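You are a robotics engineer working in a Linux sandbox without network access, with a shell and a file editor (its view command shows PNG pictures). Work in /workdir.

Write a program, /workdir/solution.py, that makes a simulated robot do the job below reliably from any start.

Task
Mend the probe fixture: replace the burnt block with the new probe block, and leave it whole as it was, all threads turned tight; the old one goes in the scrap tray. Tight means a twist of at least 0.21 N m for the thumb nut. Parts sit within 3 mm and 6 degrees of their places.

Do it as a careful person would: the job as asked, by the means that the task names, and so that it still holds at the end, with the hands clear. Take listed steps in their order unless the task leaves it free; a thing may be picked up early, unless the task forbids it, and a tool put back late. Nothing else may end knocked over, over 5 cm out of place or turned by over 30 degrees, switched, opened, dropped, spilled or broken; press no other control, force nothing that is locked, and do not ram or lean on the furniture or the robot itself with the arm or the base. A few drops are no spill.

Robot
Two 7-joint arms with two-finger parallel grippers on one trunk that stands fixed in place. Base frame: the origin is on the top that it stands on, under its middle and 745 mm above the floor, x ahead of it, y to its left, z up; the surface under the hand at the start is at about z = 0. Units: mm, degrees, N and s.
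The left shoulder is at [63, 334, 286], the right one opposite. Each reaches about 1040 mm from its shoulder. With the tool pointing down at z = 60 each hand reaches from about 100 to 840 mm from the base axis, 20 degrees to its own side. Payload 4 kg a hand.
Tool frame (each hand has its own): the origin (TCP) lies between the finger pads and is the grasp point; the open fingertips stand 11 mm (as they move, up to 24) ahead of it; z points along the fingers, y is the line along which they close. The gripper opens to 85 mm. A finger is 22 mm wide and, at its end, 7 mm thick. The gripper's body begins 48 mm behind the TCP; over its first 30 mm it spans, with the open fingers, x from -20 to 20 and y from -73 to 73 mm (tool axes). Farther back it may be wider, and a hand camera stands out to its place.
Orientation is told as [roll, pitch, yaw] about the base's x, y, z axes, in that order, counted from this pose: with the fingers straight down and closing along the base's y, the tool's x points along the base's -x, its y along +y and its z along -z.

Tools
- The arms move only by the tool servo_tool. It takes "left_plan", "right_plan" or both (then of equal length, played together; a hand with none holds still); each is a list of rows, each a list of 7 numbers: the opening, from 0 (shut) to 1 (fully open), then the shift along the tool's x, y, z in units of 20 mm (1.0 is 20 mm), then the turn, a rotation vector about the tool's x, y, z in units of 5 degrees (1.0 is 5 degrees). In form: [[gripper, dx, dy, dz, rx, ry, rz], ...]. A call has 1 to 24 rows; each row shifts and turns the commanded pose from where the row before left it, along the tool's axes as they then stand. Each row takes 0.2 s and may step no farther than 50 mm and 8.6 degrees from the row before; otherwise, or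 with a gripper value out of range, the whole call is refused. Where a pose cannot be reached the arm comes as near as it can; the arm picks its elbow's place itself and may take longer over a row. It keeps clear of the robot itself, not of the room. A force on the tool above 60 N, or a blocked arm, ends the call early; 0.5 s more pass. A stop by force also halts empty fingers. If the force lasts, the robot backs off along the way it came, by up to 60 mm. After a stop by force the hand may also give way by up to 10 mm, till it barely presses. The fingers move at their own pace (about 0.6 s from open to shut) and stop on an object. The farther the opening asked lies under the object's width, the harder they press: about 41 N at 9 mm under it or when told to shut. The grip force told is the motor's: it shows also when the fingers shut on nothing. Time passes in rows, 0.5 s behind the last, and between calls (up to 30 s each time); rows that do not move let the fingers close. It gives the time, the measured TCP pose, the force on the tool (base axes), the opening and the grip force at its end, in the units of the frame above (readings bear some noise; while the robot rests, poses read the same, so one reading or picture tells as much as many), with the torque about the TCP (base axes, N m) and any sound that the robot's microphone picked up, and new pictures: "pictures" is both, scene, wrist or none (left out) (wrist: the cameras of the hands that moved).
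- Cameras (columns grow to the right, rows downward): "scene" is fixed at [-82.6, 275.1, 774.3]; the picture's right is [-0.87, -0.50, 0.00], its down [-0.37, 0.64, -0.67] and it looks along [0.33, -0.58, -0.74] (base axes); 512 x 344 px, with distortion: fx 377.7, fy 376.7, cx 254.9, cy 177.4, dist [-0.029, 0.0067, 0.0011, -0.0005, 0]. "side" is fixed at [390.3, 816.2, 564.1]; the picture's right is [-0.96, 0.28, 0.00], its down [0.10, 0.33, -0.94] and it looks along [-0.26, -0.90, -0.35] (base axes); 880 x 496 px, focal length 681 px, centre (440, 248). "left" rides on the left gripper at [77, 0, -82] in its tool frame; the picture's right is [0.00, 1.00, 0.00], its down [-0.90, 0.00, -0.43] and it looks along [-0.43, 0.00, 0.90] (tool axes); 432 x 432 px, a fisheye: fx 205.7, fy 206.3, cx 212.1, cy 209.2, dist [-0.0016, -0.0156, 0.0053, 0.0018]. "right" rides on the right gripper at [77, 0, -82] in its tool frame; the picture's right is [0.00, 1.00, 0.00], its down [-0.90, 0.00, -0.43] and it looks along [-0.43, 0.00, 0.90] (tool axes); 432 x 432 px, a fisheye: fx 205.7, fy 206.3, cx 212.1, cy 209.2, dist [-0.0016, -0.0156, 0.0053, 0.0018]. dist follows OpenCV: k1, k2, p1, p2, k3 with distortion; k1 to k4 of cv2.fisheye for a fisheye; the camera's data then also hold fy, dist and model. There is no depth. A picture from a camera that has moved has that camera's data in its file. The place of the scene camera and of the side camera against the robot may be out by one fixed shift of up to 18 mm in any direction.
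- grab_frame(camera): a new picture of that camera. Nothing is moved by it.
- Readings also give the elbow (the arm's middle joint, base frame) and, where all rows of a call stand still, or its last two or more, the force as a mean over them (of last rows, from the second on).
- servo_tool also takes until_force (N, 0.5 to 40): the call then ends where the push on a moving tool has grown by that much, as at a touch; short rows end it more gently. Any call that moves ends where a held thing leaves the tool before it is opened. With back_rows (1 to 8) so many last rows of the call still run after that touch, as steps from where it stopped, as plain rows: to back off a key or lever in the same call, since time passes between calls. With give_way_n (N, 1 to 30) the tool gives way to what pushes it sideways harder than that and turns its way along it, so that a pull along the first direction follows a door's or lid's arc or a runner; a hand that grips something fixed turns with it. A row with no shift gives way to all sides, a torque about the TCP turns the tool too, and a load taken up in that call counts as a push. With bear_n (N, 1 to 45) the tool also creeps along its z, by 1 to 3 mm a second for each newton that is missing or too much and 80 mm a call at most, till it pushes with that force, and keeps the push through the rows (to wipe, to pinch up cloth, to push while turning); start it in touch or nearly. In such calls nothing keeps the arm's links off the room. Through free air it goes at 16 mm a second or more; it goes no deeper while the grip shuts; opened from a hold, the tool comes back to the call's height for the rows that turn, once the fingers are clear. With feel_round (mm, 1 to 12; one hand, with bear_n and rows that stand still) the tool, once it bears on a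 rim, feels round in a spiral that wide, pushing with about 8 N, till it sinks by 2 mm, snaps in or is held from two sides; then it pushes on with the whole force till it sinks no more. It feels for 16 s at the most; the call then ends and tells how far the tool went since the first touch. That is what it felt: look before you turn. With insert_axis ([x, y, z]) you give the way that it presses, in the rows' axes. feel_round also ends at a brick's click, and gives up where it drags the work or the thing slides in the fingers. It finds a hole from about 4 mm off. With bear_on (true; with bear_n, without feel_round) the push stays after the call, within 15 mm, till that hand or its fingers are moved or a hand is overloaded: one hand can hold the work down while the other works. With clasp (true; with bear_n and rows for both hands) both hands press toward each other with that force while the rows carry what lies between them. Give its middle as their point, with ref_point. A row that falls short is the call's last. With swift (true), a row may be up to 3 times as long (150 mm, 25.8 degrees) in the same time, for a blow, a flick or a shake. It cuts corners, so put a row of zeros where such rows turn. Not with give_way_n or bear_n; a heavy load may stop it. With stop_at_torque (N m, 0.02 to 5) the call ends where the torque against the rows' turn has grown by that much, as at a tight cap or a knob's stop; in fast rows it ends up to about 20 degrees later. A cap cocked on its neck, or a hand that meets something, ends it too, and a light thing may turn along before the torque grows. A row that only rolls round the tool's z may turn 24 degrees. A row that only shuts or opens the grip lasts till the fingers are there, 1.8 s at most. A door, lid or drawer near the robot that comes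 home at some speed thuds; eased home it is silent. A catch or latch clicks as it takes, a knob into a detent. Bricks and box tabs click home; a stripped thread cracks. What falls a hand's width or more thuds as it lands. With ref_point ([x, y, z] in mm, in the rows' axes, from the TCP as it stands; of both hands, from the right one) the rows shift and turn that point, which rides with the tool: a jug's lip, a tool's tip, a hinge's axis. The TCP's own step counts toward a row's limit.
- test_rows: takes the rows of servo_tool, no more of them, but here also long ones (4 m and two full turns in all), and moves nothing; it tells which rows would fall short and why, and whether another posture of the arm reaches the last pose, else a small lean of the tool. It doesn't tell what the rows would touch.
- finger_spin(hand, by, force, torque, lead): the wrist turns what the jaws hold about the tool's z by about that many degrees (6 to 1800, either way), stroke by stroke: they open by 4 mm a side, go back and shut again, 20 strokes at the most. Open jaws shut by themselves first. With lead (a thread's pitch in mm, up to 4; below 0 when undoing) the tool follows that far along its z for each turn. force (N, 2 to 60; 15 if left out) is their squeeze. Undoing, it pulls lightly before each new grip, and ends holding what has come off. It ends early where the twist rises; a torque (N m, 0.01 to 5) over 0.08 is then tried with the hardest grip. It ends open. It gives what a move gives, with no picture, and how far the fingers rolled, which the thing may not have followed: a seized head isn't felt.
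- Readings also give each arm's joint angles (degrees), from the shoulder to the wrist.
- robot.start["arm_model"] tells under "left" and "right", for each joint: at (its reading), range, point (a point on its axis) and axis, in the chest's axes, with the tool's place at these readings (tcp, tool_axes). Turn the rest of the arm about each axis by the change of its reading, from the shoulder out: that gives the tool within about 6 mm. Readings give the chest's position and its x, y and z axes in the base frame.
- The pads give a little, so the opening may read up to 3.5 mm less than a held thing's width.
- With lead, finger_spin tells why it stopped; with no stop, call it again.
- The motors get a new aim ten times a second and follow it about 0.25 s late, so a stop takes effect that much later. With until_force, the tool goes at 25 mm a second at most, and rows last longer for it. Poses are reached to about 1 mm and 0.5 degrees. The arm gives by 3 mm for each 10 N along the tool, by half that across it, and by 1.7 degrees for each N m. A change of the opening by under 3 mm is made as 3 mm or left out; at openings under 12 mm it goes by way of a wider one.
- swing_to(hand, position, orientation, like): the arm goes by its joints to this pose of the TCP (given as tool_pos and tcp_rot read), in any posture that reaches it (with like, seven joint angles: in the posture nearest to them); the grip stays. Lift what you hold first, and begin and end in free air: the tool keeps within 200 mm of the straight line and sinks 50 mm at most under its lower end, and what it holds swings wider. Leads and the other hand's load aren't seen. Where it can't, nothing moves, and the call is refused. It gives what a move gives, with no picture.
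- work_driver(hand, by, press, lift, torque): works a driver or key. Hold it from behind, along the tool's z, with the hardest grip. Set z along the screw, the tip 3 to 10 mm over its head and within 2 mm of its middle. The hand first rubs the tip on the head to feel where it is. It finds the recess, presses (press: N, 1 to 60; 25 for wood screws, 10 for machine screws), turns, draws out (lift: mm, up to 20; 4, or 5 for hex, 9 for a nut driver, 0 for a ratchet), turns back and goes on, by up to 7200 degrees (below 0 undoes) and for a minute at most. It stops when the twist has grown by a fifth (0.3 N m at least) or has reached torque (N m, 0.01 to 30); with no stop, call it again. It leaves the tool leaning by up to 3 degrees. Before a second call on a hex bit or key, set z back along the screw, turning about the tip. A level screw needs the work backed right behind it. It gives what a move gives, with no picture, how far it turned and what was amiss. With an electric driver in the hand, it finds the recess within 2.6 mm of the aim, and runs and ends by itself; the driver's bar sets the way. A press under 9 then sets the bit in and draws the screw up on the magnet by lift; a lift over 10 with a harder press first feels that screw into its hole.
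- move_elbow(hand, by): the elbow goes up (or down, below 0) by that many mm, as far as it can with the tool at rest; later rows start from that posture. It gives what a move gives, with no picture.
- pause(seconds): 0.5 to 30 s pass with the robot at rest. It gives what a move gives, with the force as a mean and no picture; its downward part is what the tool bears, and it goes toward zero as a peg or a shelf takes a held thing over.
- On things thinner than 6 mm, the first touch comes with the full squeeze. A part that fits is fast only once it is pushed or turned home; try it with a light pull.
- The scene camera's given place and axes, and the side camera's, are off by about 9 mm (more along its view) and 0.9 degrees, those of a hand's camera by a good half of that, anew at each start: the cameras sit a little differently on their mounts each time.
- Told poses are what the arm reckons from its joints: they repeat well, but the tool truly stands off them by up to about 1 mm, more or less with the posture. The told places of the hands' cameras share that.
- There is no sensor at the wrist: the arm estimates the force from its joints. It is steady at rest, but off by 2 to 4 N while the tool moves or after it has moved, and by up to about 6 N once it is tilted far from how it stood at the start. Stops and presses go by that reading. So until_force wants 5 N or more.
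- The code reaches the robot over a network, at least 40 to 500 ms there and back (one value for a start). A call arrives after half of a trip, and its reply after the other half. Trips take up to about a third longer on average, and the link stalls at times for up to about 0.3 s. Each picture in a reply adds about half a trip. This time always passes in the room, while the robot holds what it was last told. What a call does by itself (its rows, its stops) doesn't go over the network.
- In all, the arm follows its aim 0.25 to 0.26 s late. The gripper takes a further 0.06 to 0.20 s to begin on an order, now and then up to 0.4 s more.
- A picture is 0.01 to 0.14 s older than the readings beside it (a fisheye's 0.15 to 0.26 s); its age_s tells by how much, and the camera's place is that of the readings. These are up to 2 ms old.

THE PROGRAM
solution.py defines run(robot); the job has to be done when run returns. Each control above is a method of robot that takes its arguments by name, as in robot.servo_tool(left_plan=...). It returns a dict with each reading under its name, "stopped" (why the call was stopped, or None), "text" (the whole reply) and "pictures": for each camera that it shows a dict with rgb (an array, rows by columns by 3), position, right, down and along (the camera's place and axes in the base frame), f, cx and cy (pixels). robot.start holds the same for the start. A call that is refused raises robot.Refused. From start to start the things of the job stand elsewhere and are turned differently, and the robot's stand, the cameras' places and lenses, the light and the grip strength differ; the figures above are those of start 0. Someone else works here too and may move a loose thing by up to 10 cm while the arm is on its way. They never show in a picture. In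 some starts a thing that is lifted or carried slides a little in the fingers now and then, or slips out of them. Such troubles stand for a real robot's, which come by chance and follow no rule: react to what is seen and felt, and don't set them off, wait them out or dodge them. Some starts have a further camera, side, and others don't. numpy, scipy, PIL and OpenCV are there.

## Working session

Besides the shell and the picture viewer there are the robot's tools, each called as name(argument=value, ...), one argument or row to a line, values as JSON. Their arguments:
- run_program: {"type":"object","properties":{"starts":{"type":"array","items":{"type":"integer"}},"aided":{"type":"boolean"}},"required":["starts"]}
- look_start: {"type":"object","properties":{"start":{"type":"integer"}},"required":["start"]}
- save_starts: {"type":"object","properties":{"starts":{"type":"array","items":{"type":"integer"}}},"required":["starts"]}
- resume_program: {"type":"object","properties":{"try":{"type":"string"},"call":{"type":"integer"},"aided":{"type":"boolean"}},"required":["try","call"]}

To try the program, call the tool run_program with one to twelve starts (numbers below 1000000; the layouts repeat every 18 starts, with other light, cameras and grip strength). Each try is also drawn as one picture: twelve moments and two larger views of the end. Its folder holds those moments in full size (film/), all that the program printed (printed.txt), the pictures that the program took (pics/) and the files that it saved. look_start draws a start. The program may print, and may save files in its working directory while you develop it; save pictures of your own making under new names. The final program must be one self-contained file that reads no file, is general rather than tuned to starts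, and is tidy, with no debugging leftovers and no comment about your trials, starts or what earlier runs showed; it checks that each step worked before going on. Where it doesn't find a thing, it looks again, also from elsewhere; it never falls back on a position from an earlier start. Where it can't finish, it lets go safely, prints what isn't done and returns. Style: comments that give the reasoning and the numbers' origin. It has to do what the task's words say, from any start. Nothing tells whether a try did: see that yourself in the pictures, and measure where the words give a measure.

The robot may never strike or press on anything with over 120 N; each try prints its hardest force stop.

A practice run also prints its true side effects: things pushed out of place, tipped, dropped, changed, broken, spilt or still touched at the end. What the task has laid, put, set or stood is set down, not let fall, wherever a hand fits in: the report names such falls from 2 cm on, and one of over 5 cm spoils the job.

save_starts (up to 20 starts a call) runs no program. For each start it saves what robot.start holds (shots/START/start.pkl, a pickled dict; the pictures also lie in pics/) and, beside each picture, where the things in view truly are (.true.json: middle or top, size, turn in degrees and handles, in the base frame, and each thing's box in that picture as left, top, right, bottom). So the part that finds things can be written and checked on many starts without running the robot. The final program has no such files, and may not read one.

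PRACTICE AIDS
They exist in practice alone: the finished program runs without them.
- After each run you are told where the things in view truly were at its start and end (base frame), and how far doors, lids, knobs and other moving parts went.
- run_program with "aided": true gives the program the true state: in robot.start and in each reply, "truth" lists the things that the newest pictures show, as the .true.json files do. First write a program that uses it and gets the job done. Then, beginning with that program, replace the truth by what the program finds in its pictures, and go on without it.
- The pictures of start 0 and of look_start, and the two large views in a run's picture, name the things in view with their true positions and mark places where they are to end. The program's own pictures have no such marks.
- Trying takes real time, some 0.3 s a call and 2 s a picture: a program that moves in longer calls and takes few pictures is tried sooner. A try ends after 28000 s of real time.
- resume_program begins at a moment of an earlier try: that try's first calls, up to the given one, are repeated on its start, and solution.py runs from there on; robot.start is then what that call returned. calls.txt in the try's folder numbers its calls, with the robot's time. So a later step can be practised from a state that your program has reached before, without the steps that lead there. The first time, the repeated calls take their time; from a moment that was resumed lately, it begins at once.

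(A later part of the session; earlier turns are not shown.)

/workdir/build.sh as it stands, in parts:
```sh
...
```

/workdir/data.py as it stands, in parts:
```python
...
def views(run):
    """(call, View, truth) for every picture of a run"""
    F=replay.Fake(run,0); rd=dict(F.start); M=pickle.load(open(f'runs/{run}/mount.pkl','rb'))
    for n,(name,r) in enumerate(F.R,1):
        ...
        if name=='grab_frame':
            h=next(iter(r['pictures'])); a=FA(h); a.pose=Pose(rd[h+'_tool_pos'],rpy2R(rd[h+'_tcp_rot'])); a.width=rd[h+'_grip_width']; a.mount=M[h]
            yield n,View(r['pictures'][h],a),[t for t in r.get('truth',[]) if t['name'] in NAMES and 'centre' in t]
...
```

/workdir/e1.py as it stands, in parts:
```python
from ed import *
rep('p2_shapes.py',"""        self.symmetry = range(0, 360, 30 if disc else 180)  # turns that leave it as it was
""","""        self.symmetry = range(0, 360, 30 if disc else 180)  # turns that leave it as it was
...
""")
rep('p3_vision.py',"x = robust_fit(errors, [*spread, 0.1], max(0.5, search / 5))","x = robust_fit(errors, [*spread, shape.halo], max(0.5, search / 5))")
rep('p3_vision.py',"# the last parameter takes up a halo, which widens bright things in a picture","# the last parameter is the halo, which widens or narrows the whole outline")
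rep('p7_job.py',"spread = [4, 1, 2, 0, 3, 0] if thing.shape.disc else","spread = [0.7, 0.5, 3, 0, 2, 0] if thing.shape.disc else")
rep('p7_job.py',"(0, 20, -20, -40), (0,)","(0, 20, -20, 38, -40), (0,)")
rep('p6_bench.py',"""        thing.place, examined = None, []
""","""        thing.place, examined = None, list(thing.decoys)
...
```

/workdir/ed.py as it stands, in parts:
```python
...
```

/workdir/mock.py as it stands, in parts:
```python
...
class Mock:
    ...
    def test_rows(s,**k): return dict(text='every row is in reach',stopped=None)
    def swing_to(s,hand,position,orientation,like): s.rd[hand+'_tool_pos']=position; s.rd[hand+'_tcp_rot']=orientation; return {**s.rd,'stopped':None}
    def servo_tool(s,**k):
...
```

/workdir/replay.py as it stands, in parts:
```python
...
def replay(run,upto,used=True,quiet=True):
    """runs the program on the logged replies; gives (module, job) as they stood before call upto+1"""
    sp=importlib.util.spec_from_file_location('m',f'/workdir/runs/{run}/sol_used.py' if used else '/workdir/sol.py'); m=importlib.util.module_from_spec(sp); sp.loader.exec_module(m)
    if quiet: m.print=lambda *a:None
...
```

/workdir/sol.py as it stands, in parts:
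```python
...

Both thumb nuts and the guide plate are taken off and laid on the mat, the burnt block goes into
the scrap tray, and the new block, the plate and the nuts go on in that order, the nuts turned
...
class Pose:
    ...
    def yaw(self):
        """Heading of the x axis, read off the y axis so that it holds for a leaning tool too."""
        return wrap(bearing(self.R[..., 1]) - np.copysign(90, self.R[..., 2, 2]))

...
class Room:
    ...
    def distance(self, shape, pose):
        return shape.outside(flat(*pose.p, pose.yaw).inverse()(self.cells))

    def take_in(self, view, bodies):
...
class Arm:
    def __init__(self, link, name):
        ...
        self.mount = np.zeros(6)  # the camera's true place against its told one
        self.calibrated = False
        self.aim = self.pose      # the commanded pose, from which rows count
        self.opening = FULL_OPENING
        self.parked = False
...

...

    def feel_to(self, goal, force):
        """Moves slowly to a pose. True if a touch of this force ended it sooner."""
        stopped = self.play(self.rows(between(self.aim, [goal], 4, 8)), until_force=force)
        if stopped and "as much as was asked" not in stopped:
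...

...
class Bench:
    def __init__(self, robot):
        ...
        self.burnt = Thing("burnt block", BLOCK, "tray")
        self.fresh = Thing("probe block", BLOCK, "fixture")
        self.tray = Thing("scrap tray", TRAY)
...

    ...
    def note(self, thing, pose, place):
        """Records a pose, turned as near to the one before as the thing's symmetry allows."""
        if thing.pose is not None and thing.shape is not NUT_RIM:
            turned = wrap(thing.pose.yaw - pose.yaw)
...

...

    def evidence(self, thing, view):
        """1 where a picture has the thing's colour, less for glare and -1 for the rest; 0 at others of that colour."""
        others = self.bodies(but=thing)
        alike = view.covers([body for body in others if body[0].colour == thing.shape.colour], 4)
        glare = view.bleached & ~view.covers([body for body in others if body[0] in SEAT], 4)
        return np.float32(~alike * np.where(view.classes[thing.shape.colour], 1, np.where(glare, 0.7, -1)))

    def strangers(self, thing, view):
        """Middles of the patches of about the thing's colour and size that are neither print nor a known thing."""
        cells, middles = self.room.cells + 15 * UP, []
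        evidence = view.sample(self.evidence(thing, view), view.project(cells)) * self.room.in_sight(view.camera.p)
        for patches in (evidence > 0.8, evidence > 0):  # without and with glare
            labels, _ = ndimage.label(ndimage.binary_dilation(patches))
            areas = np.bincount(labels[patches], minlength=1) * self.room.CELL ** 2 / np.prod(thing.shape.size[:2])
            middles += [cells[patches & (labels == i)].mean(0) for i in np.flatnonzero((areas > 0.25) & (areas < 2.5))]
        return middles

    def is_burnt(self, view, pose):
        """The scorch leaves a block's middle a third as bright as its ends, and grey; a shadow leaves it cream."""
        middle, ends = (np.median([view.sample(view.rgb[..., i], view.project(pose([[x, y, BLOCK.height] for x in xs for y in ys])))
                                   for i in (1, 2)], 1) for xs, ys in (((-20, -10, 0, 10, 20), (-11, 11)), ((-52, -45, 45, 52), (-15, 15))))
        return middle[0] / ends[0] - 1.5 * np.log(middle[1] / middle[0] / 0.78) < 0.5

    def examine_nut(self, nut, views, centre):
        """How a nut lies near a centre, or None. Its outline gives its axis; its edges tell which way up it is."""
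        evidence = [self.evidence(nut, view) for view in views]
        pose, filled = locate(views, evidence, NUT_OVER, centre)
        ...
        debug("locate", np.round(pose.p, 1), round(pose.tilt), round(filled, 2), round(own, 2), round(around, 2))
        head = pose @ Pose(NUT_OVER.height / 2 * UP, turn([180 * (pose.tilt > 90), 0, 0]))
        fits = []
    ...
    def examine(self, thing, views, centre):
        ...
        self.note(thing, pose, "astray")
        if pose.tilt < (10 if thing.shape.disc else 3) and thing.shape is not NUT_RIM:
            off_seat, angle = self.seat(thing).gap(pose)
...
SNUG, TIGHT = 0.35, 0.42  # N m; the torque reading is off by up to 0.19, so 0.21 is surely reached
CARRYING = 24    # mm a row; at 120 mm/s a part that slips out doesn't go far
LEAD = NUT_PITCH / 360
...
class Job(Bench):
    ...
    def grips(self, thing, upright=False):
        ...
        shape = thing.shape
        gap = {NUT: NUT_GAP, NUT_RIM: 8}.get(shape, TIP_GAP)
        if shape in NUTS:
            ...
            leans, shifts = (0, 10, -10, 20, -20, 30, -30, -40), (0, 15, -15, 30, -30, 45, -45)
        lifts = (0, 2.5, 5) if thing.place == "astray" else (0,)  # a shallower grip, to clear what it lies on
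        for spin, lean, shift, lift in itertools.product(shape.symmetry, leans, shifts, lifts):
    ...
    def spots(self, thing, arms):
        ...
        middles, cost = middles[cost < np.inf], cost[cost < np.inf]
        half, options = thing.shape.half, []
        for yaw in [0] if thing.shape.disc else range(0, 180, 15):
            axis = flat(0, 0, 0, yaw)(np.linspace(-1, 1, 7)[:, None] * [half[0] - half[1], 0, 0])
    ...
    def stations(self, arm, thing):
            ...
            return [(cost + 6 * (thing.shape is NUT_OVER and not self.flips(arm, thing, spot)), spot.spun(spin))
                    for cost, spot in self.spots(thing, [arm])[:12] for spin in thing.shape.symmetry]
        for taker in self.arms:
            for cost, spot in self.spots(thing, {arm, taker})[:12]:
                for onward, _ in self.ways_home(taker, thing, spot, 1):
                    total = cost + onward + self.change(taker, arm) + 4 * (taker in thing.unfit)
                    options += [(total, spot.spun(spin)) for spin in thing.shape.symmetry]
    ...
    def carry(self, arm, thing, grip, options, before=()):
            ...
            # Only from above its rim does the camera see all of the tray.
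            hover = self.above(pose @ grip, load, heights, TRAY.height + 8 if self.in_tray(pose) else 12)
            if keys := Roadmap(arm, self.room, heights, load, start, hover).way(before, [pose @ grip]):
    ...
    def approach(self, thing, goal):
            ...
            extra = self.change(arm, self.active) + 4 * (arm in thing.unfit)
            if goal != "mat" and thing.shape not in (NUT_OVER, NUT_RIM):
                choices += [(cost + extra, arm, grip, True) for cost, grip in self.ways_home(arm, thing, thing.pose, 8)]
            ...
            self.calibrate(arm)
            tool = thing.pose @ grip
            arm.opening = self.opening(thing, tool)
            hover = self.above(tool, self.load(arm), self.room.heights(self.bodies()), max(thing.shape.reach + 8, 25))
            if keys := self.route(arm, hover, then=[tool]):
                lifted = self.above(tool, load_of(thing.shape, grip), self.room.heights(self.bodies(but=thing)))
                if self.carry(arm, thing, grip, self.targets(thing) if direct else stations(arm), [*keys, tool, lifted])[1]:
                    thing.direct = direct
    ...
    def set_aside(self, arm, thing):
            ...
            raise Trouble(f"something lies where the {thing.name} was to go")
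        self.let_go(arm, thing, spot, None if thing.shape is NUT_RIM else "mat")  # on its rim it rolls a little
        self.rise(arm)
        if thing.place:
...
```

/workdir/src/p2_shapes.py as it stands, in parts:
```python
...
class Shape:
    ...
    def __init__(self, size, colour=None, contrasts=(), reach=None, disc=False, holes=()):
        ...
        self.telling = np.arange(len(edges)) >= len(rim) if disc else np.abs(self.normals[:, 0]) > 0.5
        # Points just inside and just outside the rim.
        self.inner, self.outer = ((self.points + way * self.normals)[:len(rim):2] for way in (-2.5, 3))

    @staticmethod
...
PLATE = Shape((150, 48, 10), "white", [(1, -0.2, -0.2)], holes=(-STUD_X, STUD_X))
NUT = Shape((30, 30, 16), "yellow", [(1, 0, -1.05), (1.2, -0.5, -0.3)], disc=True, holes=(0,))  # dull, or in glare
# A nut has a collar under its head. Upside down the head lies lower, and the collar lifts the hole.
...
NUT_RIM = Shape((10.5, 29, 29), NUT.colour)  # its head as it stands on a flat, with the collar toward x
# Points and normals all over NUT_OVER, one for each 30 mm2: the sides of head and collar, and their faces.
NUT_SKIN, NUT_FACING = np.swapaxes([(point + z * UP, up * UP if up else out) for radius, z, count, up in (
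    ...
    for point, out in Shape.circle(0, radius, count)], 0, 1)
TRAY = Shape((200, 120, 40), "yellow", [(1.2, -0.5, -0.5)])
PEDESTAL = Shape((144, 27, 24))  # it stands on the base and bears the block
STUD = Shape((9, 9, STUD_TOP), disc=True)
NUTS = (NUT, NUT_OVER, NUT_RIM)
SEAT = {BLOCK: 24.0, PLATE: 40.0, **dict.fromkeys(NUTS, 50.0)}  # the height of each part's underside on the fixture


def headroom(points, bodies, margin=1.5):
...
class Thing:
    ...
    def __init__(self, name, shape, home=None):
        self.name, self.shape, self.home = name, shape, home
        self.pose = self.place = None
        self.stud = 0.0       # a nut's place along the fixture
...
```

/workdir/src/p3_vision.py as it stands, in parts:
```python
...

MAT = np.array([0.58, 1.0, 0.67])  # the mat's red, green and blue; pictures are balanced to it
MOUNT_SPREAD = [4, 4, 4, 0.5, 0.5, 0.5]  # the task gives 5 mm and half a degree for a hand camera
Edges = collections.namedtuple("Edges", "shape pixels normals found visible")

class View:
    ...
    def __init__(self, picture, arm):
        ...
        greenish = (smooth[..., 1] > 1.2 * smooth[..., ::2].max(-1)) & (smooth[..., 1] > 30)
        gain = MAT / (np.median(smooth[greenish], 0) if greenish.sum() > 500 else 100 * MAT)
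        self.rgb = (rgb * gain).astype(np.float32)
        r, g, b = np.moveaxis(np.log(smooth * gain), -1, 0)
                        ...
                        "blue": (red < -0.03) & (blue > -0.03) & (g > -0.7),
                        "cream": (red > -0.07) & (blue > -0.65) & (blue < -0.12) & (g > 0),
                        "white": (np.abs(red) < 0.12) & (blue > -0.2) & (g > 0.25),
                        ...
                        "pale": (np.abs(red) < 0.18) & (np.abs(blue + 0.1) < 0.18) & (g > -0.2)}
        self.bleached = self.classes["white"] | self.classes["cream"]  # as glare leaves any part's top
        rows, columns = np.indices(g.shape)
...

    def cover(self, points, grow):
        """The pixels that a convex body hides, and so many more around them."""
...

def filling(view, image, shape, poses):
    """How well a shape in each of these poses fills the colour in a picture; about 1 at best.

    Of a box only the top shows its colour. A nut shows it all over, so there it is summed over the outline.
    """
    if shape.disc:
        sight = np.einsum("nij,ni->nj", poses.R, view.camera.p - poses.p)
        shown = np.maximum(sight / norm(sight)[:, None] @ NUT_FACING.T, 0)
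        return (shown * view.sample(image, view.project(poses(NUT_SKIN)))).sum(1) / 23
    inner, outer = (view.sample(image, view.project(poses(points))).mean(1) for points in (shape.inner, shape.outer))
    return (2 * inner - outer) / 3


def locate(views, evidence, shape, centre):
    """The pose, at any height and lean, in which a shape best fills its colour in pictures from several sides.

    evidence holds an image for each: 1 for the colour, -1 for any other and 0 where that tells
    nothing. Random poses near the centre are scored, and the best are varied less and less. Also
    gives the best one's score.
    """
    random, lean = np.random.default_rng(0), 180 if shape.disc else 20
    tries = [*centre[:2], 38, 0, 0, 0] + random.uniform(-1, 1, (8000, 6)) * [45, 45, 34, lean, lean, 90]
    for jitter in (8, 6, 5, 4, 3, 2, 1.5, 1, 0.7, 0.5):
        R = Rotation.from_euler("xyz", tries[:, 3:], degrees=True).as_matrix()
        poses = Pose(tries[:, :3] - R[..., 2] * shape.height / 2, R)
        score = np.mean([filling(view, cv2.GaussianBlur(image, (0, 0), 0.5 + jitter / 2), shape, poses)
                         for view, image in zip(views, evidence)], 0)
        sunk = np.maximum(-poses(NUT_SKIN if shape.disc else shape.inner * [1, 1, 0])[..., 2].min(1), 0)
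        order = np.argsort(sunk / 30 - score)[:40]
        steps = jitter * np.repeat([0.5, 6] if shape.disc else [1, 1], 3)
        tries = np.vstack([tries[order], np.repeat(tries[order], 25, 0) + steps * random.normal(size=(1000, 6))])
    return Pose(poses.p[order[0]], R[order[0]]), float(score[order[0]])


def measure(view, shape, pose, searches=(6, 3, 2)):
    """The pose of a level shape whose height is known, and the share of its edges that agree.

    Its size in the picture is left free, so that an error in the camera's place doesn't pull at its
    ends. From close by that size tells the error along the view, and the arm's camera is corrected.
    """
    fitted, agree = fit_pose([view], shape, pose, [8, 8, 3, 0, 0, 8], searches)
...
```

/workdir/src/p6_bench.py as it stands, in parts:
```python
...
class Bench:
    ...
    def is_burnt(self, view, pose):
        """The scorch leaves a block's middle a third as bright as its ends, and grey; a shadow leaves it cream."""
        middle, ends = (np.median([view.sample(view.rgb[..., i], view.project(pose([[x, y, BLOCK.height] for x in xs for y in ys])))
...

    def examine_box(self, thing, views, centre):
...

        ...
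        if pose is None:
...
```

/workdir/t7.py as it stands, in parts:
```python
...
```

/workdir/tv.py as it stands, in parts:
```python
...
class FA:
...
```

View /tmp/a.png

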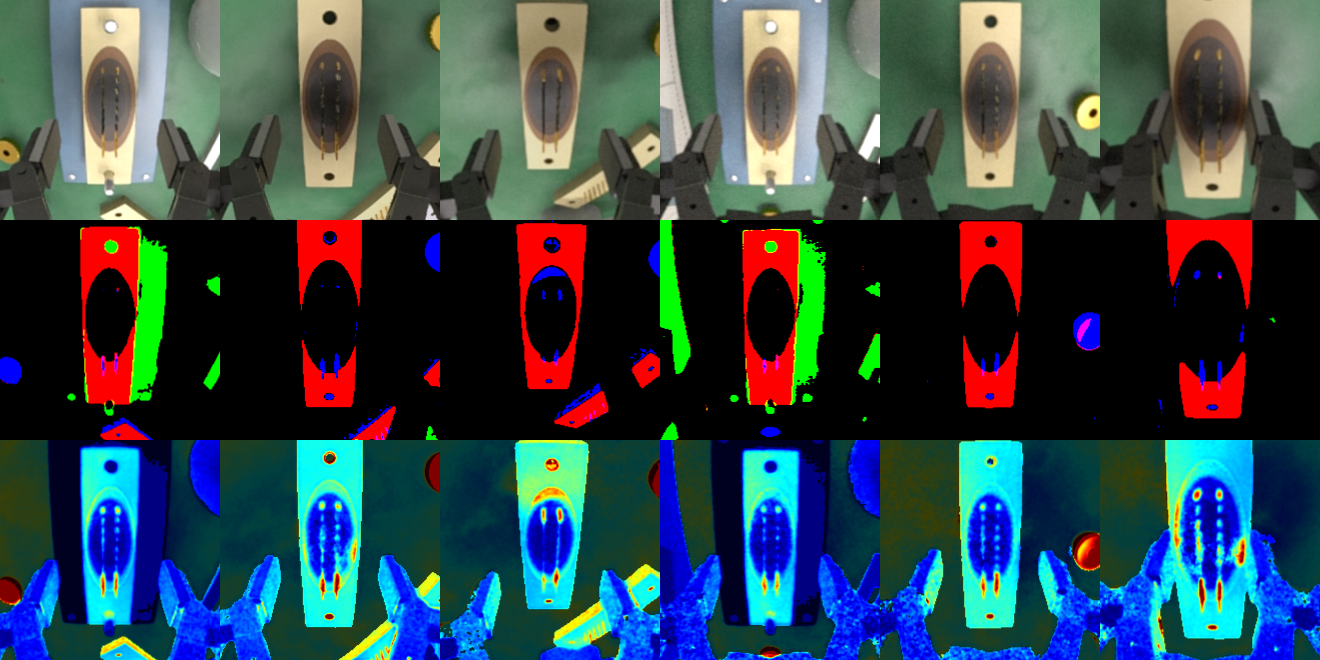

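```bash
cd /workdir && cp -r src src_bak_025 && cat > e2.py <<'E'
from ed import *
# shapes: skin for boxes
rep('p2_shapes.py',"""        # Points just inside and just outside the rim.
        self.inner, self.outer = ((self.points + way * self.normals)[:len(rim):2] for way in (-2.5, 3))
""","""        self.inner = (self.points - 2.5 * self.normals)[:len(rim):2]  # just inside the rim
        self.skin, self.facing = self.faces(self.size)

    @staticmethod
    def faces(size):
        \"\"\"Points all over a box, and their normals, as long as the share of its top that each stands for.\"\"\"
        counts, points, normals = np.ceil(size / [15, 5, 4]).astype(int), [], []
        for axis, way in itertools.product(range(3), (-1, 1)):
            spans = [[way / 2] if i == axis else (np.arange(count) + 0.5) / count - 0.5 for i, count in enumerate(counts)]
            face = np.array(list(itertools.product(*spans)))
            points += list((face + UP / 2) * size)
            normals += [np.eye(3)[axis] * way * size[2] / size[axis] / len(face)] * len(face)
        return np.array(points), np.array(normals)
""")
cut('p2_shapes.py',"# Points and normals all over NUT_OVER","TRAY = Shape","""# Its skin has a point for each 30 mm2, or 1/23 of its top: the sides of head and collar, and their faces.
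NUT_OVER.skin, NUT_OVER.facing = np.swapaxes([(point + z * UP, (up * UP if up else out) / 23) for radius, z, count, up in (
    (15, 2.6, 16, 0), (15, 7.9, 16, 0), (8, 13.2, 8, 0), (12.5, 0, 14, -1), (7, 0, 8, -1), (12, 10.5, 16, 1), (6.3, 16, 6, 1))
    for point, out in Shape.circle(0, radius, count)], 0, 1)
""")
rep('p2_shapes.py',"""NUT = Shape((30""","""BLOCK_SIDE = Shape((150, 16, 40), BLOCK.colour)  # lying on its side, with the pins toward y
BLOCK_OVER = Shape((150, 40, 30), BLOCK.colour)  # standing on its pins
PLATE_SIDE = Shape((150, 10, 48), PLATE.colour)
NUT = Shape((30""")
cut('p3_vision.py',"def filling(","def measure(",'''def filling(view, image, shape, poses):
    """The sum of an image over a shape's outline in each of these poses; 1 for its top seen square on."""
    sight = np.einsum("nij,ni->nj", poses.R, view.camera.p - poses.p)
    shown = np.maximum(sight / norm(sight)[:, None] @ shape.facing.T, 0)
    return (shown * view.sample(image, view.project(poses(shape.skin)))).sum(1)


def locate(views, evidence, shape, centre):
    """The pose, at any height and lean, in which a shape best fills its colour in pictures from several sides.

    evidence holds an image for each: 1 for the colour, -1 for any other and 0 where that tells
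    nothing. Random poses near the centre are scored, and the best are varied less and less. Also
    gives the share of that outline which has the colour, and the same for a ring around it.
    """
    random, angles = np.random.default_rng(0), [180, 180, 90] if shape.disc else [90, 30, 90]
    tries = [*centre[:2], 38, 0, 0, 0] + random.uniform(-1, 1, (6000, 6)) * [45, 45, 34, *angles]
    for jitter in (8, 8, 6, 5, 4, 3, 2, 1.5, 1, 0.7, 0.5):
        R = Rotation.from_euler("xyz", tries[:, 3:], degrees=True).as_matrix()
        poses = Pose(tries[:, :3] - R[..., 2] * shape.height / 2, R)
        score = np.mean([filling(view, cv2.GaussianBlur(image, (0, 0), 1 + jitter / 2), shape, poses)
                         for view, image in zip(views, evidence)], 0)
        sunk = np.maximum(-poses(shape.skin)[..., 2].min(1), 0)
        order = np.argsort(sunk / 30 - score)[:40]
        steps = jitter * np.array([0.5, 0.5, 0.5, 6, 6, 6] if shape.disc else [0.7, 0.7, 0.7, 4, 0.8, 0.8])
        tries = np.vstack([tries[order], np.repeat(tries[order], 25, 0) + steps * random.normal(size=(1000, 6))])
    pose = Pose(poses.p[order[0]], R[order[0]])
    covers = [[view.cover(pose(shape.skin), grow) for grow in (0, 4, 8)] for view in views]
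    shares = [[(image[part] > 0.8).sum() / max((image[part] != 0).sum(), 50) for part in (body, far & ~near)]
              for image, (body, near, far) in zip(evidence, covers)]
    return pose, float(score[order[0]]), *np.mean(shares, 0)


def roughness(views, pose):
    """How much brightness changes from mm to mm along the middle of a block's top, as far as that is seen."""
    rows, seen, rough = np.array([[[x, y, BLOCK.height + 3] for x in range(-40, 41, 2)] for y in (-6, -2, 2, 6)]), 0.3, 0.3 * ROUGH
    for view in views:
        sight, pixels = pose.inverse()(view.camera.p) - BLOCK.height * UP, view.project(pose(rows))
        weight = max(sight[2] / norm(sight), 0) ** 2 * view.sample(view.clear, pixels).min()
        seen, rough = seen + weight, rough + weight * np.abs(np.diff(np.log(view.sample(view.rgb[..., 2], pixels) + 0.05))).mean()
    return rough / seen


''')
rep('p3_vision.py',"Edges = coll","ROUGH = 0.03\nEdges = coll")
# running colour balance
rep('p3_vision.py',"""        gain = MAT / (np.median(smooth[greenish], 0) if greenish.sum() > 500 else 100 * MAT)
""","""        mat = np.median(smooth[greenish], 0) if greenish.sum() > 500 else 100 * MAT
        arm.casts.append(mat / mat[1])  # glare pales the mat in one picture, but the camera's cast stays
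        gain = MAT / (mat[1] * np.median(arm.casts, 0))
""")
rep('p5_arm.py',"""        self.calibrated = False
""","""        self.calibrated = False
        self.casts = []           # the mat's colour in each of its pictures
""")
rep('p3_vision.py',""""cream": (red > -0.07) & (blue > -0.65) & (blue < -0.12) & (g > 0),""",""""cream": (red > -0.15) & (red - blue > 0.22) & (blue > -0.65) & (g > -1),""")
rep('p3_vision.py',"""self.bleached = self.classes["white"] | self.classes["cream"]  # as glare leaves any part's top""","""self.bleached = (np.abs(red) < 0.15) & (blue > -0.65) & (g > 0.1)  # as glare leaves any part's top""")
rep('p3_vision.py',"""    def cover(self, points, grow):""","""    def ground(self):
        \"\"\"For each pixel, where its ray meets the bench.\"\"\"
        rows, columns = np.indices(self.clear.shape)
        x, y = (columns - self.lens["cx"]) / self.lens["f"], (rows - self.lens["cy"]) / self.lens["fy"]
        angle = np.hypot(x, y) + 1e-9  # the lens bends that by under 1 %
        rays = np.dstack([x, y, angle / np.tan(angle)]) @ self.camera.R.T
        return self.camera.p + rays * (self.camera.p[2] / np.maximum(-rays[..., 2:], 0.01))

    def cover(self, points, grow):""")
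cut('p6_bench.py',"    def evidence(","    def is_burnt",'''    def evidence(self, thing, view):
        """1 where a picture has the thing's colour, less for glare and -1 for the rest; 0 where that tells nothing."""
        others, colour = self.bodies(but=thing), thing.shape.colour
        own = view.classes[colour] if thing in self.nuts else ndimage.binary_fill_holes(view.classes[colour])
        alike = view.covers([body for body in others if body[0].colour == colour], 4)
        open_bench = self.room.read(self.room.in_sight(view.camera.p), view.ground())
        glare = view.bleached & open_bench & ~view.covers([body for body in others if body[0] in SEAT], 4)
        if thing is self.plate:  # the leaflet and the arms are as white as it is
            alike |= own & ~open_bench
        return np.float32(~alike * np.where(own, 1, np.where(glare, 0.7 * (thing in self.nuts), -1)))

    def strangers(self, thing, view):
        """Middles of the patches of about the thing's colour and size that are neither print nor a known thing."""
        cells, middles = self.room.cells + 15 * UP, []
        evidence = view.sample(self.evidence(thing, view), view.project(cells)) * self.room.in_sight(view.camera.p)
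        for patches in (evidence > 0.8, evidence > 0):  # without and with glare
            labels, _ = ndimage.label(ndimage.binary_dilation(patches))
            areas = np.bincount(labels[patches], minlength=1) * self.room.CELL ** 2 / np.prod(thing.shape.size[:2])
            middles += [cells[patches & (labels == i)].mean(0) for i in np.flatnonzero((areas > 0.2) & (areas < 3))]
        return middles

''')
cut('p6_bench.py',"""        evidence = [self.evidence(nut, view)""","        head = pose @","""        pose, filled, own, around = locate(views, [self.evidence(nut, view) for view in views], NUT_OVER, centre)
        debug("locate", np.round(pose.p, 1), round(pose.tilt), round(filled, 2), round(own, 2), round(around, 2))
""")
E
python e2.py && ./build.sh && sed -i 's/s.name=n; s.mount=np.zeros(6)/s.name=n; s.mount=np.zeros(6); s.casts=[]/' tv.py && python - <<'E'
s=open('/workdir/data.py').read()
s=s.replace("M=pickle.load(open(f'runs/{run}/mount.pkl','rb'))","M=pickle.load(open(f'runs/{run}/mount.pkl','rb')); C={'left':[],'right':[]}").replace("a.mount=M[h]","a.mount=M[h]; a.casts=C[h]")
open('/workdir/data.py','w').write(s)
E
cat > falls.py <<'E'
# collects, per fall in a run: the job's state (converted to the current code), the search's pictures and the truth
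from data import *
import sol,re,os
KEY={'probe block':'fresh','burnt block':'burnt','guide plate':'plate'}
def collect(run):
    f=f'runs/{run}/falls.pkl'
    if os.path.exists(f): return pickle.load(open(f,'rb'))
    sp=replay.importlib.util.spec_from_file_location('m',f'/workdir/runs/{run}/sol_used.py'); m=replay.importlib.util.module_from_spec(sp); sp.loader.exec_module(m); m.print=lambda *a:None
    r=replay.Fake(run,10**6); out=[]; old=m.Bench.search; src=open(f'runs/{run}/solution.py').read()
    def search(j,th):
        if th.pose is not None and th is not j.tray:
            out.append(dict(n=r.n,name=th.name,index=j.things.index(th),seen=j.room.seen.copy(),pale=j.room.pale.copy(),fixture=(j.fixture.p,j.fixture.R),rd={k:v for k,v in j.link.readings.items() if k!='pictures'},
                things=[(next(k for k,v in vars(m).items() if v is t.shape),t.pose.p,t.pose.R,t.place) for t in j.things],mounts=[a.mount.copy() for a in j.arms],active=j.arms.index(j.active)))
        r.upto=r.n+40
        try: old(j,th)
        finally: out[-1]['end']=r.n
        r.upto=10**6
    m.Bench.search=search
    try:
        if 'exp2' in src:
            import exp2; sys.modules['sol']=m; r.log=lambda *a:None; r.t=0; cwd=os.getcwd(); os.chdir(f'runs/{run}')
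            try: eval(re.search(r'body=(.*)\)\s*$',src)[1])(r)
            finally: os.chdir(cwd); sys.modules['sol']=sol
        else: m.Job(r).mend()
    except (replay.Stop,m.Trouble): pass
    pickle.dump(out,open(f,'wb')); return out
def job(d):
    import mock
    j=sol.Job(mock.Mock(d['rd'])); j.fixture=Pose(*d['fixture']); j.room.seen,j.room.pale=d['seen'],d['pale']
    for t,(sh,p,R,pl) in zip(j.things,d['things']): t.shape,t.pose,t.place=getattr(sol,sh),Pose(p,R),pl
    j.active=j.arms[d['active']]
    for a,mm in zip(j.arms,d['mounts']): a.mount=mm; a.calibrated=True; a.parked=a is not j.active
    return j
def cases(runs,pat=''):
    for run in runs:
        D=[d for d in collect(run) if re.search(pat,d['name'])]
        V=[x for x in views(run) if any(d['n']<x[0]<=d['n']+45 for d in D)] if D else []
        for d in D:
            vs=[x for x in V if d['n']<x[0]<=d['end']]
            if not vs: continue
            j=job(d); th=j.things[d['index']]; th.place=None; v=vs[0][1]; c=v.clear; v.clear=c&False; j.take_in([v]); v.clear=c
            T=[t for x in vs for t in x[2] if t['name']==d['name'] and all(norm(np.array(t['centre'][:2])-o.pose.p[:2])>12 for o in j.nuts if o is not th and th in j.nuts)]
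            yield run,d['n'],j,th,[x[1] for x in vs],T[0] if T else None
if __name__=='__main__':
    for run in sys.argv[1:]: print(run,[(d['n'],d['end'],d['name'][:5]) for d in collect(run)])
E
time python falls.py 025_start0 025_start4 025_start8 025_start9 024_start2 024_start3 2>&1 | tail
```

```text
025_start0 [(194, 234, 'probe')]
025_start4 [(89, 102, 'thumb'), (151, 164, 'probe'), (195, 208, 'probe'), (240, 253, 'probe'), (285, 325, 'probe')]
025_start8 [(154, 194, 'probe')]
025_start9 [(157, 178, 'probe'), (209, 222, 'probe'), (236, 249, 'probe'), (281, 321, 'probe')]
024_start2 [(145, 158, 'probe'), (171, 184, 'guide'), (218, 240, 'thumb'), (253, 266, 'thumb'), (272, 294, 'thumb')]
024_start3 [(72, 251, 'thumb'), (280, 293, 'probe'), (304, 317, 'guide'), (328, 341, 'guide'), (383, 396, 'thumb')]
real	2m36.931s
user	2m37.816s
sys	0m0.686s
```

```bash
cd /workdir && python - <<'E'
s=open('falls.py').read()
s=s.replace("r.upto=r.n+40","r.upto=r.n+(80 if run=='025_start9' and r.n<300 else 40)").replace("finally: out[-1]['end']=r.n","finally:\n            if out: out[-1].setdefault('end',r.n)")
open('falls.py','w').write(s)
from ed import *
cut('p6_bench.py',"    def examine_box(","    def examine(self",'''    def examine_box(self, thing, views, centre):
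        """How a block or the plate lies near a centre, or None. Its outline gives its pose but for which face is up."""
        shape = thing.shape
        pose, filled, own, around = locate(views, [self.evidence(thing, view) for view in views], shape, centre)
        debug("locate", thing.name, np.round(pose.p, 1), round(pose.yaw), round(pose.tilt), round(filled, 2), round(own, 2), round(around, 2))
        if filled < 0.2 or own < 0.6 or around > 0.3:
            return None
        faces = [pose, pose.nudged([0, 0, shape.height, 180, 0, 0])]
        pose = max(faces, key=lambda face: roughness(views, face) if shape is BLOCK else -face.tilt)
        debug("faces", [(round(face.tilt), round(roughness(views, face), 3)) for face in faces])
        if pose.tilt > 155:
            thing.shape = BLOCK_OVER
            return pose.nudged([0, 0, BLOCK.reach, 180, 0, 0])
        if abs(pose.R[2, 1]) > 0.65 or pose.tilt > 90:
            thing.shape = BLOCK_SIDE if shape is BLOCK else PLATE_SIDE
            return pose.nudged([0, 0, 0, 0, 0, 180 * (pose.R[2, 1] > 0)]).nudged([0, shape.half[1], shape.height / 2, 90, 0, 0])
        fitted, agree = fit_pose(views, shape, pose, [4, 4, 4, 6, 3, 3])
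        debug("fitted", np.round(fitted.p, 1), round(fitted.yaw), round(fitted.tilt, 1), round(agree, 2))
        pose = fitted if agree > 0.45 else pose
        burnt = shape is BLOCK and np.mean([self.is_burnt(view, pose) for view in views]) > 0.5
        return pose if burnt == (thing is self.burnt) else None

''')
rep('p6_bench.py',"""        thing.shape = NUT if thing in self.nuts else thing.shape
""","""        thing.shape = thing.upright
""")
rep('p2_shapes.py',"""        self.name, self.shape, self.home = name, shape, home
""","""        self.name, self.home = name, home
        self.shape = self.upright = shape  # after a fall it may lie as another shape
""")
rep('p6_bench.py',"""        middle, ends = (np.median([view.sample(view.rgb[..., i], view""","""        middle, ends = (0.01 + np.median([view.sample(view.rgb[..., i], view""")
E
./build.sh; rm runs/025_start9/falls.pkl runs/024_start3/falls.pkl; cat > tbox.py <<'E'
from falls import *
np.set_printoptions(precision=1,suppress=True,linewidth=200)
notes=[]; sol.debug=lambda *a: notes.append(a); rng=np.random.default_rng(0)
for run,n,j,th,vs,T in cases(sys.argv[1:],'block|plate'):
    notes.clear(); th.shape=th.upright; c=np.array(T['centre'],float); t0=time.time()
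    S=[norm((s-c)[:2]).round() for s in j.strangers(th,vs[0])]
    near=[v for v in vs[1:] if norm(v.camera.p-c)<330 and v.sample(v.clear,v.project(c[None]))[0]>.9][:3]; near+=vs[:1]*(len(near)<3)
    P=j.examine_box(th,near,c+rng.normal(size=3)*8)
    nm=next(k for k,v in vars(sol).items() if v is th.shape)
    mid={'BLOCK':[0,0,15],'BLOCK_SIDE':[0,7,20],'BLOCK_OVER':[0,0,15],'PLATE':[0,0,5],'PLATE_SIDE':[0,0,24]}[nm]
    print(run[1:3],run[9:],n,len(near),np.unique(S),f"true {T['tilt']}",nm,P and (P(mid)-c,round(wrap(P.yaw-T['yaw'],180)),round(P.tilt)),'|',*notes[0][4:],*[x[1] if x[0]=='faces' else x[-1] for x in notes[1:]],f'{time.time()-t0:.0f}s')
E
time python tbox.py 025_start0 025_start4 025_start8 025_start9 024_start2 024_start3 2>&1 | sed 's/np.float64//g; s/array//g' | tail -30
```

```text
/workdir/runs/025_start9/sol_used.py:1122: RuntimeWarning: invalid value encountered in scalar divide
  return middle[0] / ends[0] - 1.5 * np.log(middle[1] / middle[0] / 0.78) < 0.5
25 0 194 3 [ 10.  11. 116. 168. 496. 497.] true 135 BLOCK_SIDE (([-0.5, -1.1, -3.5]), 0, 48) | 42 0.88 0.99 0.0 [(42, (0.014)), (138, np.float32(0.03))] 1s
25 4 151 3 [ 13. 277.] true 16 BLOCK (([ 0. , -1.1, -1.3]), -2, 15) | 8 1.02 0.99 0.1 [(8, (0.102)), (172, np.float32(0.03))] 0.99 1s
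25 4 195 3 [  5.   6. 282. 283.] true 0 BLOCK (([ 0.3, -0.6, -1.4]), 0, 0) | 5 0.98 0.99 0.0 [(5, (0.129)), (175, np.float32(0.03))] 1.0 1s
25 4 240 3 [  7.   8. 282.] true 12 BLOCK (([ 0.9, -1.4, -1.1]), -1, 11) | 8 0.96 0.98 0.11 [(8, (0.139)), (172, np.float32(0.03))] 0.98 1s
25 4 285 3 [  6.  80.  81. 308.] true 135 BLOCK_SIDE (([ 0.9, -0.5, -3. ]), 0, 51) | 39 0.88 1.0 0.01 [(39, (0.015)), (141, np.float32(0.03))] 1s
25 8 154 3 [  9.  95.  97. 227.] true 90 BLOCK_SIDE (([-0.6,  2.8, -0.4]), 0, 1) | 91 0.37 0.91 0.08 [(91, (0.101)), (89, (0.026))] 1s
25 9 157 3 [  4.   5. 139. 425. 426.] true 16 BLOCK (([-0.5,  0.4, -1. ]), -1, 16) | 16 0.97 0.99 0.0 [(16, (0.06)), (164, np.float32(0.03))] 1.0 1s
25 9 209 3 [  1. 195.] true 0 BLOCK (([-0.1,  0.7, -0.7]), 0, 0) | 1 1.0 0.99 0.0 [(1, (0.062)), (179, np.float32(0.03))] 1.0 1s
25 9 236 3 [  2.  83.  85. 283.] true 6 BLOCK (([-0.5,  0.4, -1.9]), 0, 6) | 20 1.0 0.99 0.01 [(20, (0.044)), (160, np.float32(0.03))] 0.99 1s
25 9 281 3 [ 11.  12. 295. 296.] true 14 BLOCK (([-0.5,  1.1, -1.2]), 0, 13) | 12 0.95 0.99 0.06 [(12, (0.051)), (168, np.float32(0.03))] 0.97 1s
25 9 377 3 [  9.  10. 113. 114. 325.] true 90 BLOCK_SIDE (([0.1, 1.7, 1.9]), -1, 2) | 89 0.66 0.99 0.08 [(89, (0.062)), (91, (0.029))] 1s
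24 2 145 3 [  4.   6. 224.] true 0 BLOCK (([-0.3, -0. , -1. ]), 0, 0) | 7 0.94 0.98 0.0 [(7, (0.152)), (173, np.float32(0.03))] 0.86 1s
24 2 171 3 [  2. 308. 309.] true 180 PLATE (([ 0.1, -0.6,  0.1]), 0, 0) | 2 0.91 0.96 0.0 [(2, (0.064)), (178, np.float32(0.03))] 1.0 1s
24 3 280 3 [  1.   2. 255.] true 0 BLOCK (([-0.2, -0.6, -0.4]), 0, 0) | 8 0.93 0.97 0.0 [(8, (0.143)), (172, np.float32(0.03))] 0.93 3s
24 3 304 3 [  1. 190. 191. 391.] true 0 PLATE (([-0.8,  0.2, -1.2]), 0, 0) | 3 0.87 0.95 0.0 [(3, (0.059)), (177, np.float32(0.03))] 1.0 3s
24 3 328 3 [  1. 192. 360. 392.] true 0 PLATE (([-0.5, -0.6, -0.9]), 0, 0) | 6 0.87 0.96 0.0 [(6, (0.059)), (174, np.float32(0.03))] 1.0 2s
real	1m56.129s
user	2m7.543s
sys	0m2.105s
```

```bash
cd /workdir && cat > e3.py <<'E'
from ed import *
rep('p2_shapes.py',"BLOCK_OVER = Shape((150, 40, 30), BLOCK.colour)  # standing on its pins\n","")
rep('p2_shapes.py',"NUTS = (NUT, NUT_OVER, NUT_RIM)\n","NUTS = (NUT, NUT_OVER, NUT_RIM)\nON_SIDE = {BLOCK: BLOCK_SIDE, PLATE: PLATE_SIDE}\nON_EDGE = (BLOCK_SIDE, PLATE_SIDE, NUT_RIM)\n")
cut('p6_bench.py',"        if pose.tilt > 155:","        fitted, agree = fit_pose(views, shape, pose, [4, 4, 4, 6","""        if abs(pose.R[2, 1]) > 0.65 or pose.tilt > 90:  # on its pins, a block lies 45 degrees beyond its side
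            thing.shape = ON_SIDE[shape]
            return pose.nudged([0, 0, 0, 0, 0, 180 * (pose.R[2, 1] < 0)]).nudged([0, -shape.half[1], shape.height / 2, -90, 0, 0]).nudged([0, 0, 0, 0, 0, 180])
""")
cut('p6_bench.py',"        if pose.tilt < (10 if thing.shape.disc","    def search(","""        if thing.home == "tray" and self.in_tray(thing.shape, pose):
            thing.place = "tray"
        elif pose.tilt < (10 if thing.shape.disc else 3) and thing.shape not in ON_EDGE:
            off_seat, angle = self.seat(thing).gap(pose)
            if pose.p[2] < 2.5:
                self.note(thing, flat(*pose.p[:2], 0, pose.yaw), "mat")
            elif not thing.shape.disc and off_seat < 3.5 and abs(wrap(angle, 180)) < 3:
                self.note(thing, self.seat(thing), "fixture")
        return True

    def in_tray(self, shape, pose):
        return pose.p[2] < TRAY.height / 2 and TRAY.outside(self.tray.pose.inverse()(pose(shape.hull))).max() < 0

""")
rep('p6_bench.py',"if thing.pose is not None and thing.shape is not NUT_RIM:","if thing.pose is not None and thing.shape not in ON_EDGE:")
rep('p7_job.py',"self.in_tray(pose) else","self.in_tray(thing.shape, pose) else")
rep('p1_geom.py','''        """Heading of the x axis, read off the y axis so that it holds for a leaning tool too."""
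        return wrap(bearing(self.R[..., 1]) - np.copysign(90, self.R[..., 2, 2]))''','''        """Heading of the x axis. A tool points down; there it is read off the y axis, so that it holds in a lean too."""
        return np.where(self.R[..., 2, 2] < -0.3, wrap(bearing(self.R[..., 1]) + 90), bearing(self.R[..., 0]))[()]''')
rep('p4_room.py',"""        return shape.outside(flat(*pose.p, pose.yaw).inverse()(self.cells))
""","""        \"\"\"How far each cell is from the footprint of a thing, which may lean.\"\"\"
        levels = np.linspace(0, shape.height, 1 + int(pose.tilt / 15))
        return np.min([shape.outside(flat(*pose(z * UP), pose.yaw).inverse()(self.cells)) for z in levels], 0)
""")
rep('p5_arm.py',"""    def feel_to(self, goal, force):""","""    def feel_to(self, goal, force, via=()):""")
rep('p5_arm.py',"between(self.aim, [goal], 4, 8)","between(self.aim, [*via, goal], 4, 8)")
# grips
cut('p7_job.py',"""        gap = {NUT: NUT_GAP""","""        lifts = (0, 2.5, 5)""","""        # A block on its side is taken above its pins, which reach up to 26.
        gap = {NUT: NUT_GAP, NUT_RIM: 8, BLOCK_SIDE: 29, PLATE_SIDE: 30}.get(shape, TIP_GAP)
        if shape in NUTS:
            leans, shifts = (0,) if upright else (0, 20, -20, 38, -40), (0,)
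        else:
            leans, shifts = (0, 10, -10, 20, -20, 30, -30, -40)[:5 if shape in ON_EDGE else 8], (0, 15, -15, 30, -30, 45, -45)
""")
rep('p7_job.py',"lifts = (0, 2.5, 5) if thing.place == \"astray\" else (0,)","lifts = (0, 2.5, 5) if thing.place == \"astray\" and gap < 20 else (0,)")
rep('p7_job.py',"""        half, options = thing.shape.half, []
        for yaw in [0] if thing.shape.disc else""","""        half, options = thing.upright.half, []
        for yaw in [0] if thing.shape.disc else""")
rep('p7_job.py',"""                    for cost, spot in self.spots(thing, [arm])[:12] for spin in thing.shape.symmetry]
""","""                    for cost, spot in self.spots(thing, [arm])[:12] for spin in thing.shape.symmetry]
        if thing.shape in ON_EDGE:  # a block tips onto its underside from 23 degrees on, so it is let go leaning by 35
            leaning = Pose([0, thing.shape.height / 2, 0], turn([35, 0, 0])) @ Pose([0, thing.shape.half[1], 0])
            return [(cost, spot.spun(spin) @ leaning) for cost, spot in self.spots(thing, [arm])[:20] for spin in (0, 180)]
""")
rep('p7_job.py',"""if goal != "mat" and thing.shape not in (NUT_OVER, NUT_RIM):""","""if goal != "mat" and thing.shape is thing.upright:""")
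rep('p7_job.py',"""            hover = self.above(tool, self.load(arm), self.room.heights(self.bodies()), max(thing.shape.reach + 8, 25))
            if keys := self.route(arm, hover, then=[tool]):
                lifted = self.above(tool, load_of(thing.shape, grip), self.room.heights(self.bodies(but=thing)))
                if self.carry(arm, thing, grip, self.targets(thing) if direct else stations(arm), [*keys, tool, lifted])[1]:""","""            near = thing.pose @ grip.moved(NEAR * UP)
            hover = self.above(near, self.load(arm), self.room.heights(self.bodies()), 0 if thing.shape in ON_EDGE else thing.shape.reach / 2)
            if keys := self.route(arm, hover, then=[near, tool]):
                lifted = self.above(tool, load_of(thing.shape, grip), self.room.heights(self.bodies(but=thing)))
                if self.carry(arm, thing, grip, self.targets(thing) if direct else stations(arm), [*keys, near, tool, lifted])[1]:""")
rep('p7_job.py',"CARRYING = 24 ","NEAR = 20.0      # the last so many mm to a grip run square to the part's top, however it leans\nCARRYING = 24 ")
rep('p7_job.py',"""        tool = thing.pose @ grip
        arm.follow([tool.at_height(arm.aim.p[2])])
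        if arm.feel_to(tool, TOUCH):""","""        near, tool = thing.pose @ grip.moved(NEAR * UP), thing.pose @ grip
        arm.follow([near.at_height(arm.aim.p[2])])
        if arm.feel_to(tool, TOUCH, via=[near]):""")
rep('p7_job.py',"""        self.let_go(arm, thing, spot, None if thing.shape is NUT_RIM else "mat")  # on its rim it rolls a little
""","""        self.let_go(arm, thing, spot, None if thing.shape in ON_EDGE else "mat")  # from its edge it rolls or tips
        if spot.tilt > 10:
            arm.feel_to(arm.aim.moved(NEAR * spot.R[:, 2]), 15)
""")
rep('p3_vision.py',"ROUGH = 0.03\n","")
cut('p3_vision.py',"def roughness(","def measure(",'''def roughness(views, pose):
    """How much blue changes from place to place over the middle of a block's top.

    That is under 0.02 on its plain underside and over 0.05 among its pins. A face that is hardly
    seen counts as between the two.
    """
    grid = np.array([[[x, y, BLOCK.height + 3] for x in range(-39, 40, 3)] for y in range(-9, 10, 3)])
    weights, values = [0.3], [0.035]
    for view in views:
        sight, pixels = pose.inverse()(view.camera.p) - BLOCK.height * UP, view.project(pose(grid))
        blue = np.log(view.sample(cv2.GaussianBlur(view.rgb[..., 2], (0, 0), 0.7), pixels) + 0.05)
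        weights.append(max(sight[2] / norm(sight), 0) ** 2 * view.sample(view.clear, pixels).min())
        values.append(np.mean([np.abs(np.diff(blue, axis=axis)).mean() for axis in (0, 1)]))
    return np.average(values, weights=weights)


''')
E
python e3.py && ./build.sh && python - <<'E'
import sys; sys.path.insert(0,'/workdir')
from sol import *
for roll in (90,-90,135,-135,60,-60):
    shape=BLOCK; pose=Pose([0,0,30],turn([roll,0,0]))
    P=pose.nudged([0, 0, 0, 0, 0, 180 * (pose.R[2, 1] < 0)]).nudged([0, -shape.half[1], shape.height / 2, -90, 0, 0]).nudged([0, 0, 0, 0, 0, 180])
    Q=pose.nudged([0, 0, 0, 0, 0, 180 * (pose.R[2, 1] > 0)]).nudged([0, shape.half[1], shape.height / 2, 90, 0, 0])
    print(roll,round(P.tilt),np.round(P.inverse()(pose([0,0,30])),1),'|',round(Q.tilt),np.round(Q.inverse()(pose([0,0,30])),1))
E
```

```text
90 0 [-0. 22. 20.] | 0 [ 0. 22. 20.]
-90 0 [-0. 22. 20.] | 0 [ 0. 22. 20.]
135 45 [-0. 22. 20.] | 45 [ 0. 22. 20.]
-135 45 [-0. 22. 20.] | 45 [ 0. 22. 20.]
60 30 [-0. 22. 20.] | 30 [ 0. 22. 20.]
-60 30 [-0. 22. 20.] | 30 [ 0. 22. 20.]
```

```bash
cd /workdir && cat > e4.py <<'E'
from ed import *
rep('p6_bench.py',"return pose.nudged([0, 0, 0, 0, 0, 180 * (pose.R[2, 1] < 0)]).nudged([0, -shape.half[1], shape.height / 2, -90, 0, 0]).nudged([0, 0, 0, 0, 0, 180])","return pose.nudged([0, 0, 0, 0, 0, 180 * (pose.R[2, 1] > 0)]).nudged([0, shape.half[1], shape.height / 2, 90, 0, 0])")
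rep('p6_bench.py',"""        if thing.home == "tray" and self.in_tray(thing.shape, pose):
            thing.place = "tray"
""","""        if self.in_tray(thing.shape, pose):
            thing.place = "tray" if thing.home == "tray" else "astray"
""")
rep('p6_bench.py',"if pose.p[2] < 2.5:","if pose.p[2] < 4:")
E
python e4.py; ./build.sh; python - <<'E'
s=open('tbox.py').read()
s+='''    if P and '-p' in FLAGS:
        j.examine(th,near,c); j.calibrate=lambda a:None; t0=time.time()
        if th.place in('astray','mat'):
            g=j.approach(th,th.home); print('     ',th.place,g and (j.active.name,np.round(g.p),round(180-g.tilt),'direct' if th.direct else 'aside'),f'{time.time()-t0:.0f}s', '' if g else j.nudge(th))
'''
s=s.replace("cases(sys.argv[1:]","cases([a for a in sys.argv[1:] if a[0]!='-']").replace("notes=[];","FLAGS=sys.argv; notes=[];").replace("'BLOCK_OVER':[0,0,15],","")
open('tbox.py','w').write(s)
s=open('mock.py').read()
s=s.replace("    def swing_to(","    def move_elbow(s,**k): return {**s.rd,'stopped':None}\n    def swing_to(")
open('mock.py','w').write(s)
E
time python tbox.py -p 025_start0 025_start4 025_start8 025_start9 2>&1 | sed 's/np.float64//g; s/np.float32//g; s/array//g' | tail -30
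```

```text
25 0 194 3 [ 10.  11. 116. 168. 496. 497.] true 135 BLOCK_SIDE (([-0.5, -1.1, -3.5]), 0, 48) | 42 0.88 0.99 0.0 [(42, (0.017)), (138, (0.035))] 1s
Traceback (most recent call last):
  File "/workdir/tbox.py", line 13, in <module>
    j.examine(th,near,c); j.calibrate=lambda a:None; t0=time.time()
    ~~~~~~~~~^^^^^^^^^^^
  File "/workdir/sol.py", line 1214, in examine
    pose = (self.examine_nut if thing in self.nuts else self.examine_box)(thing, views, centre)
  File "/workdir/sol.py", line 1204, in examine_box
    thing.shape = ON_SIDE[shape]
                  ~~~~~~~^^^^^^^
KeyError: <sol.Shape object at 0x7f89b6a2cd60>
real	0m5.384s
user	0m6.997s
sys	0m0.549s
```

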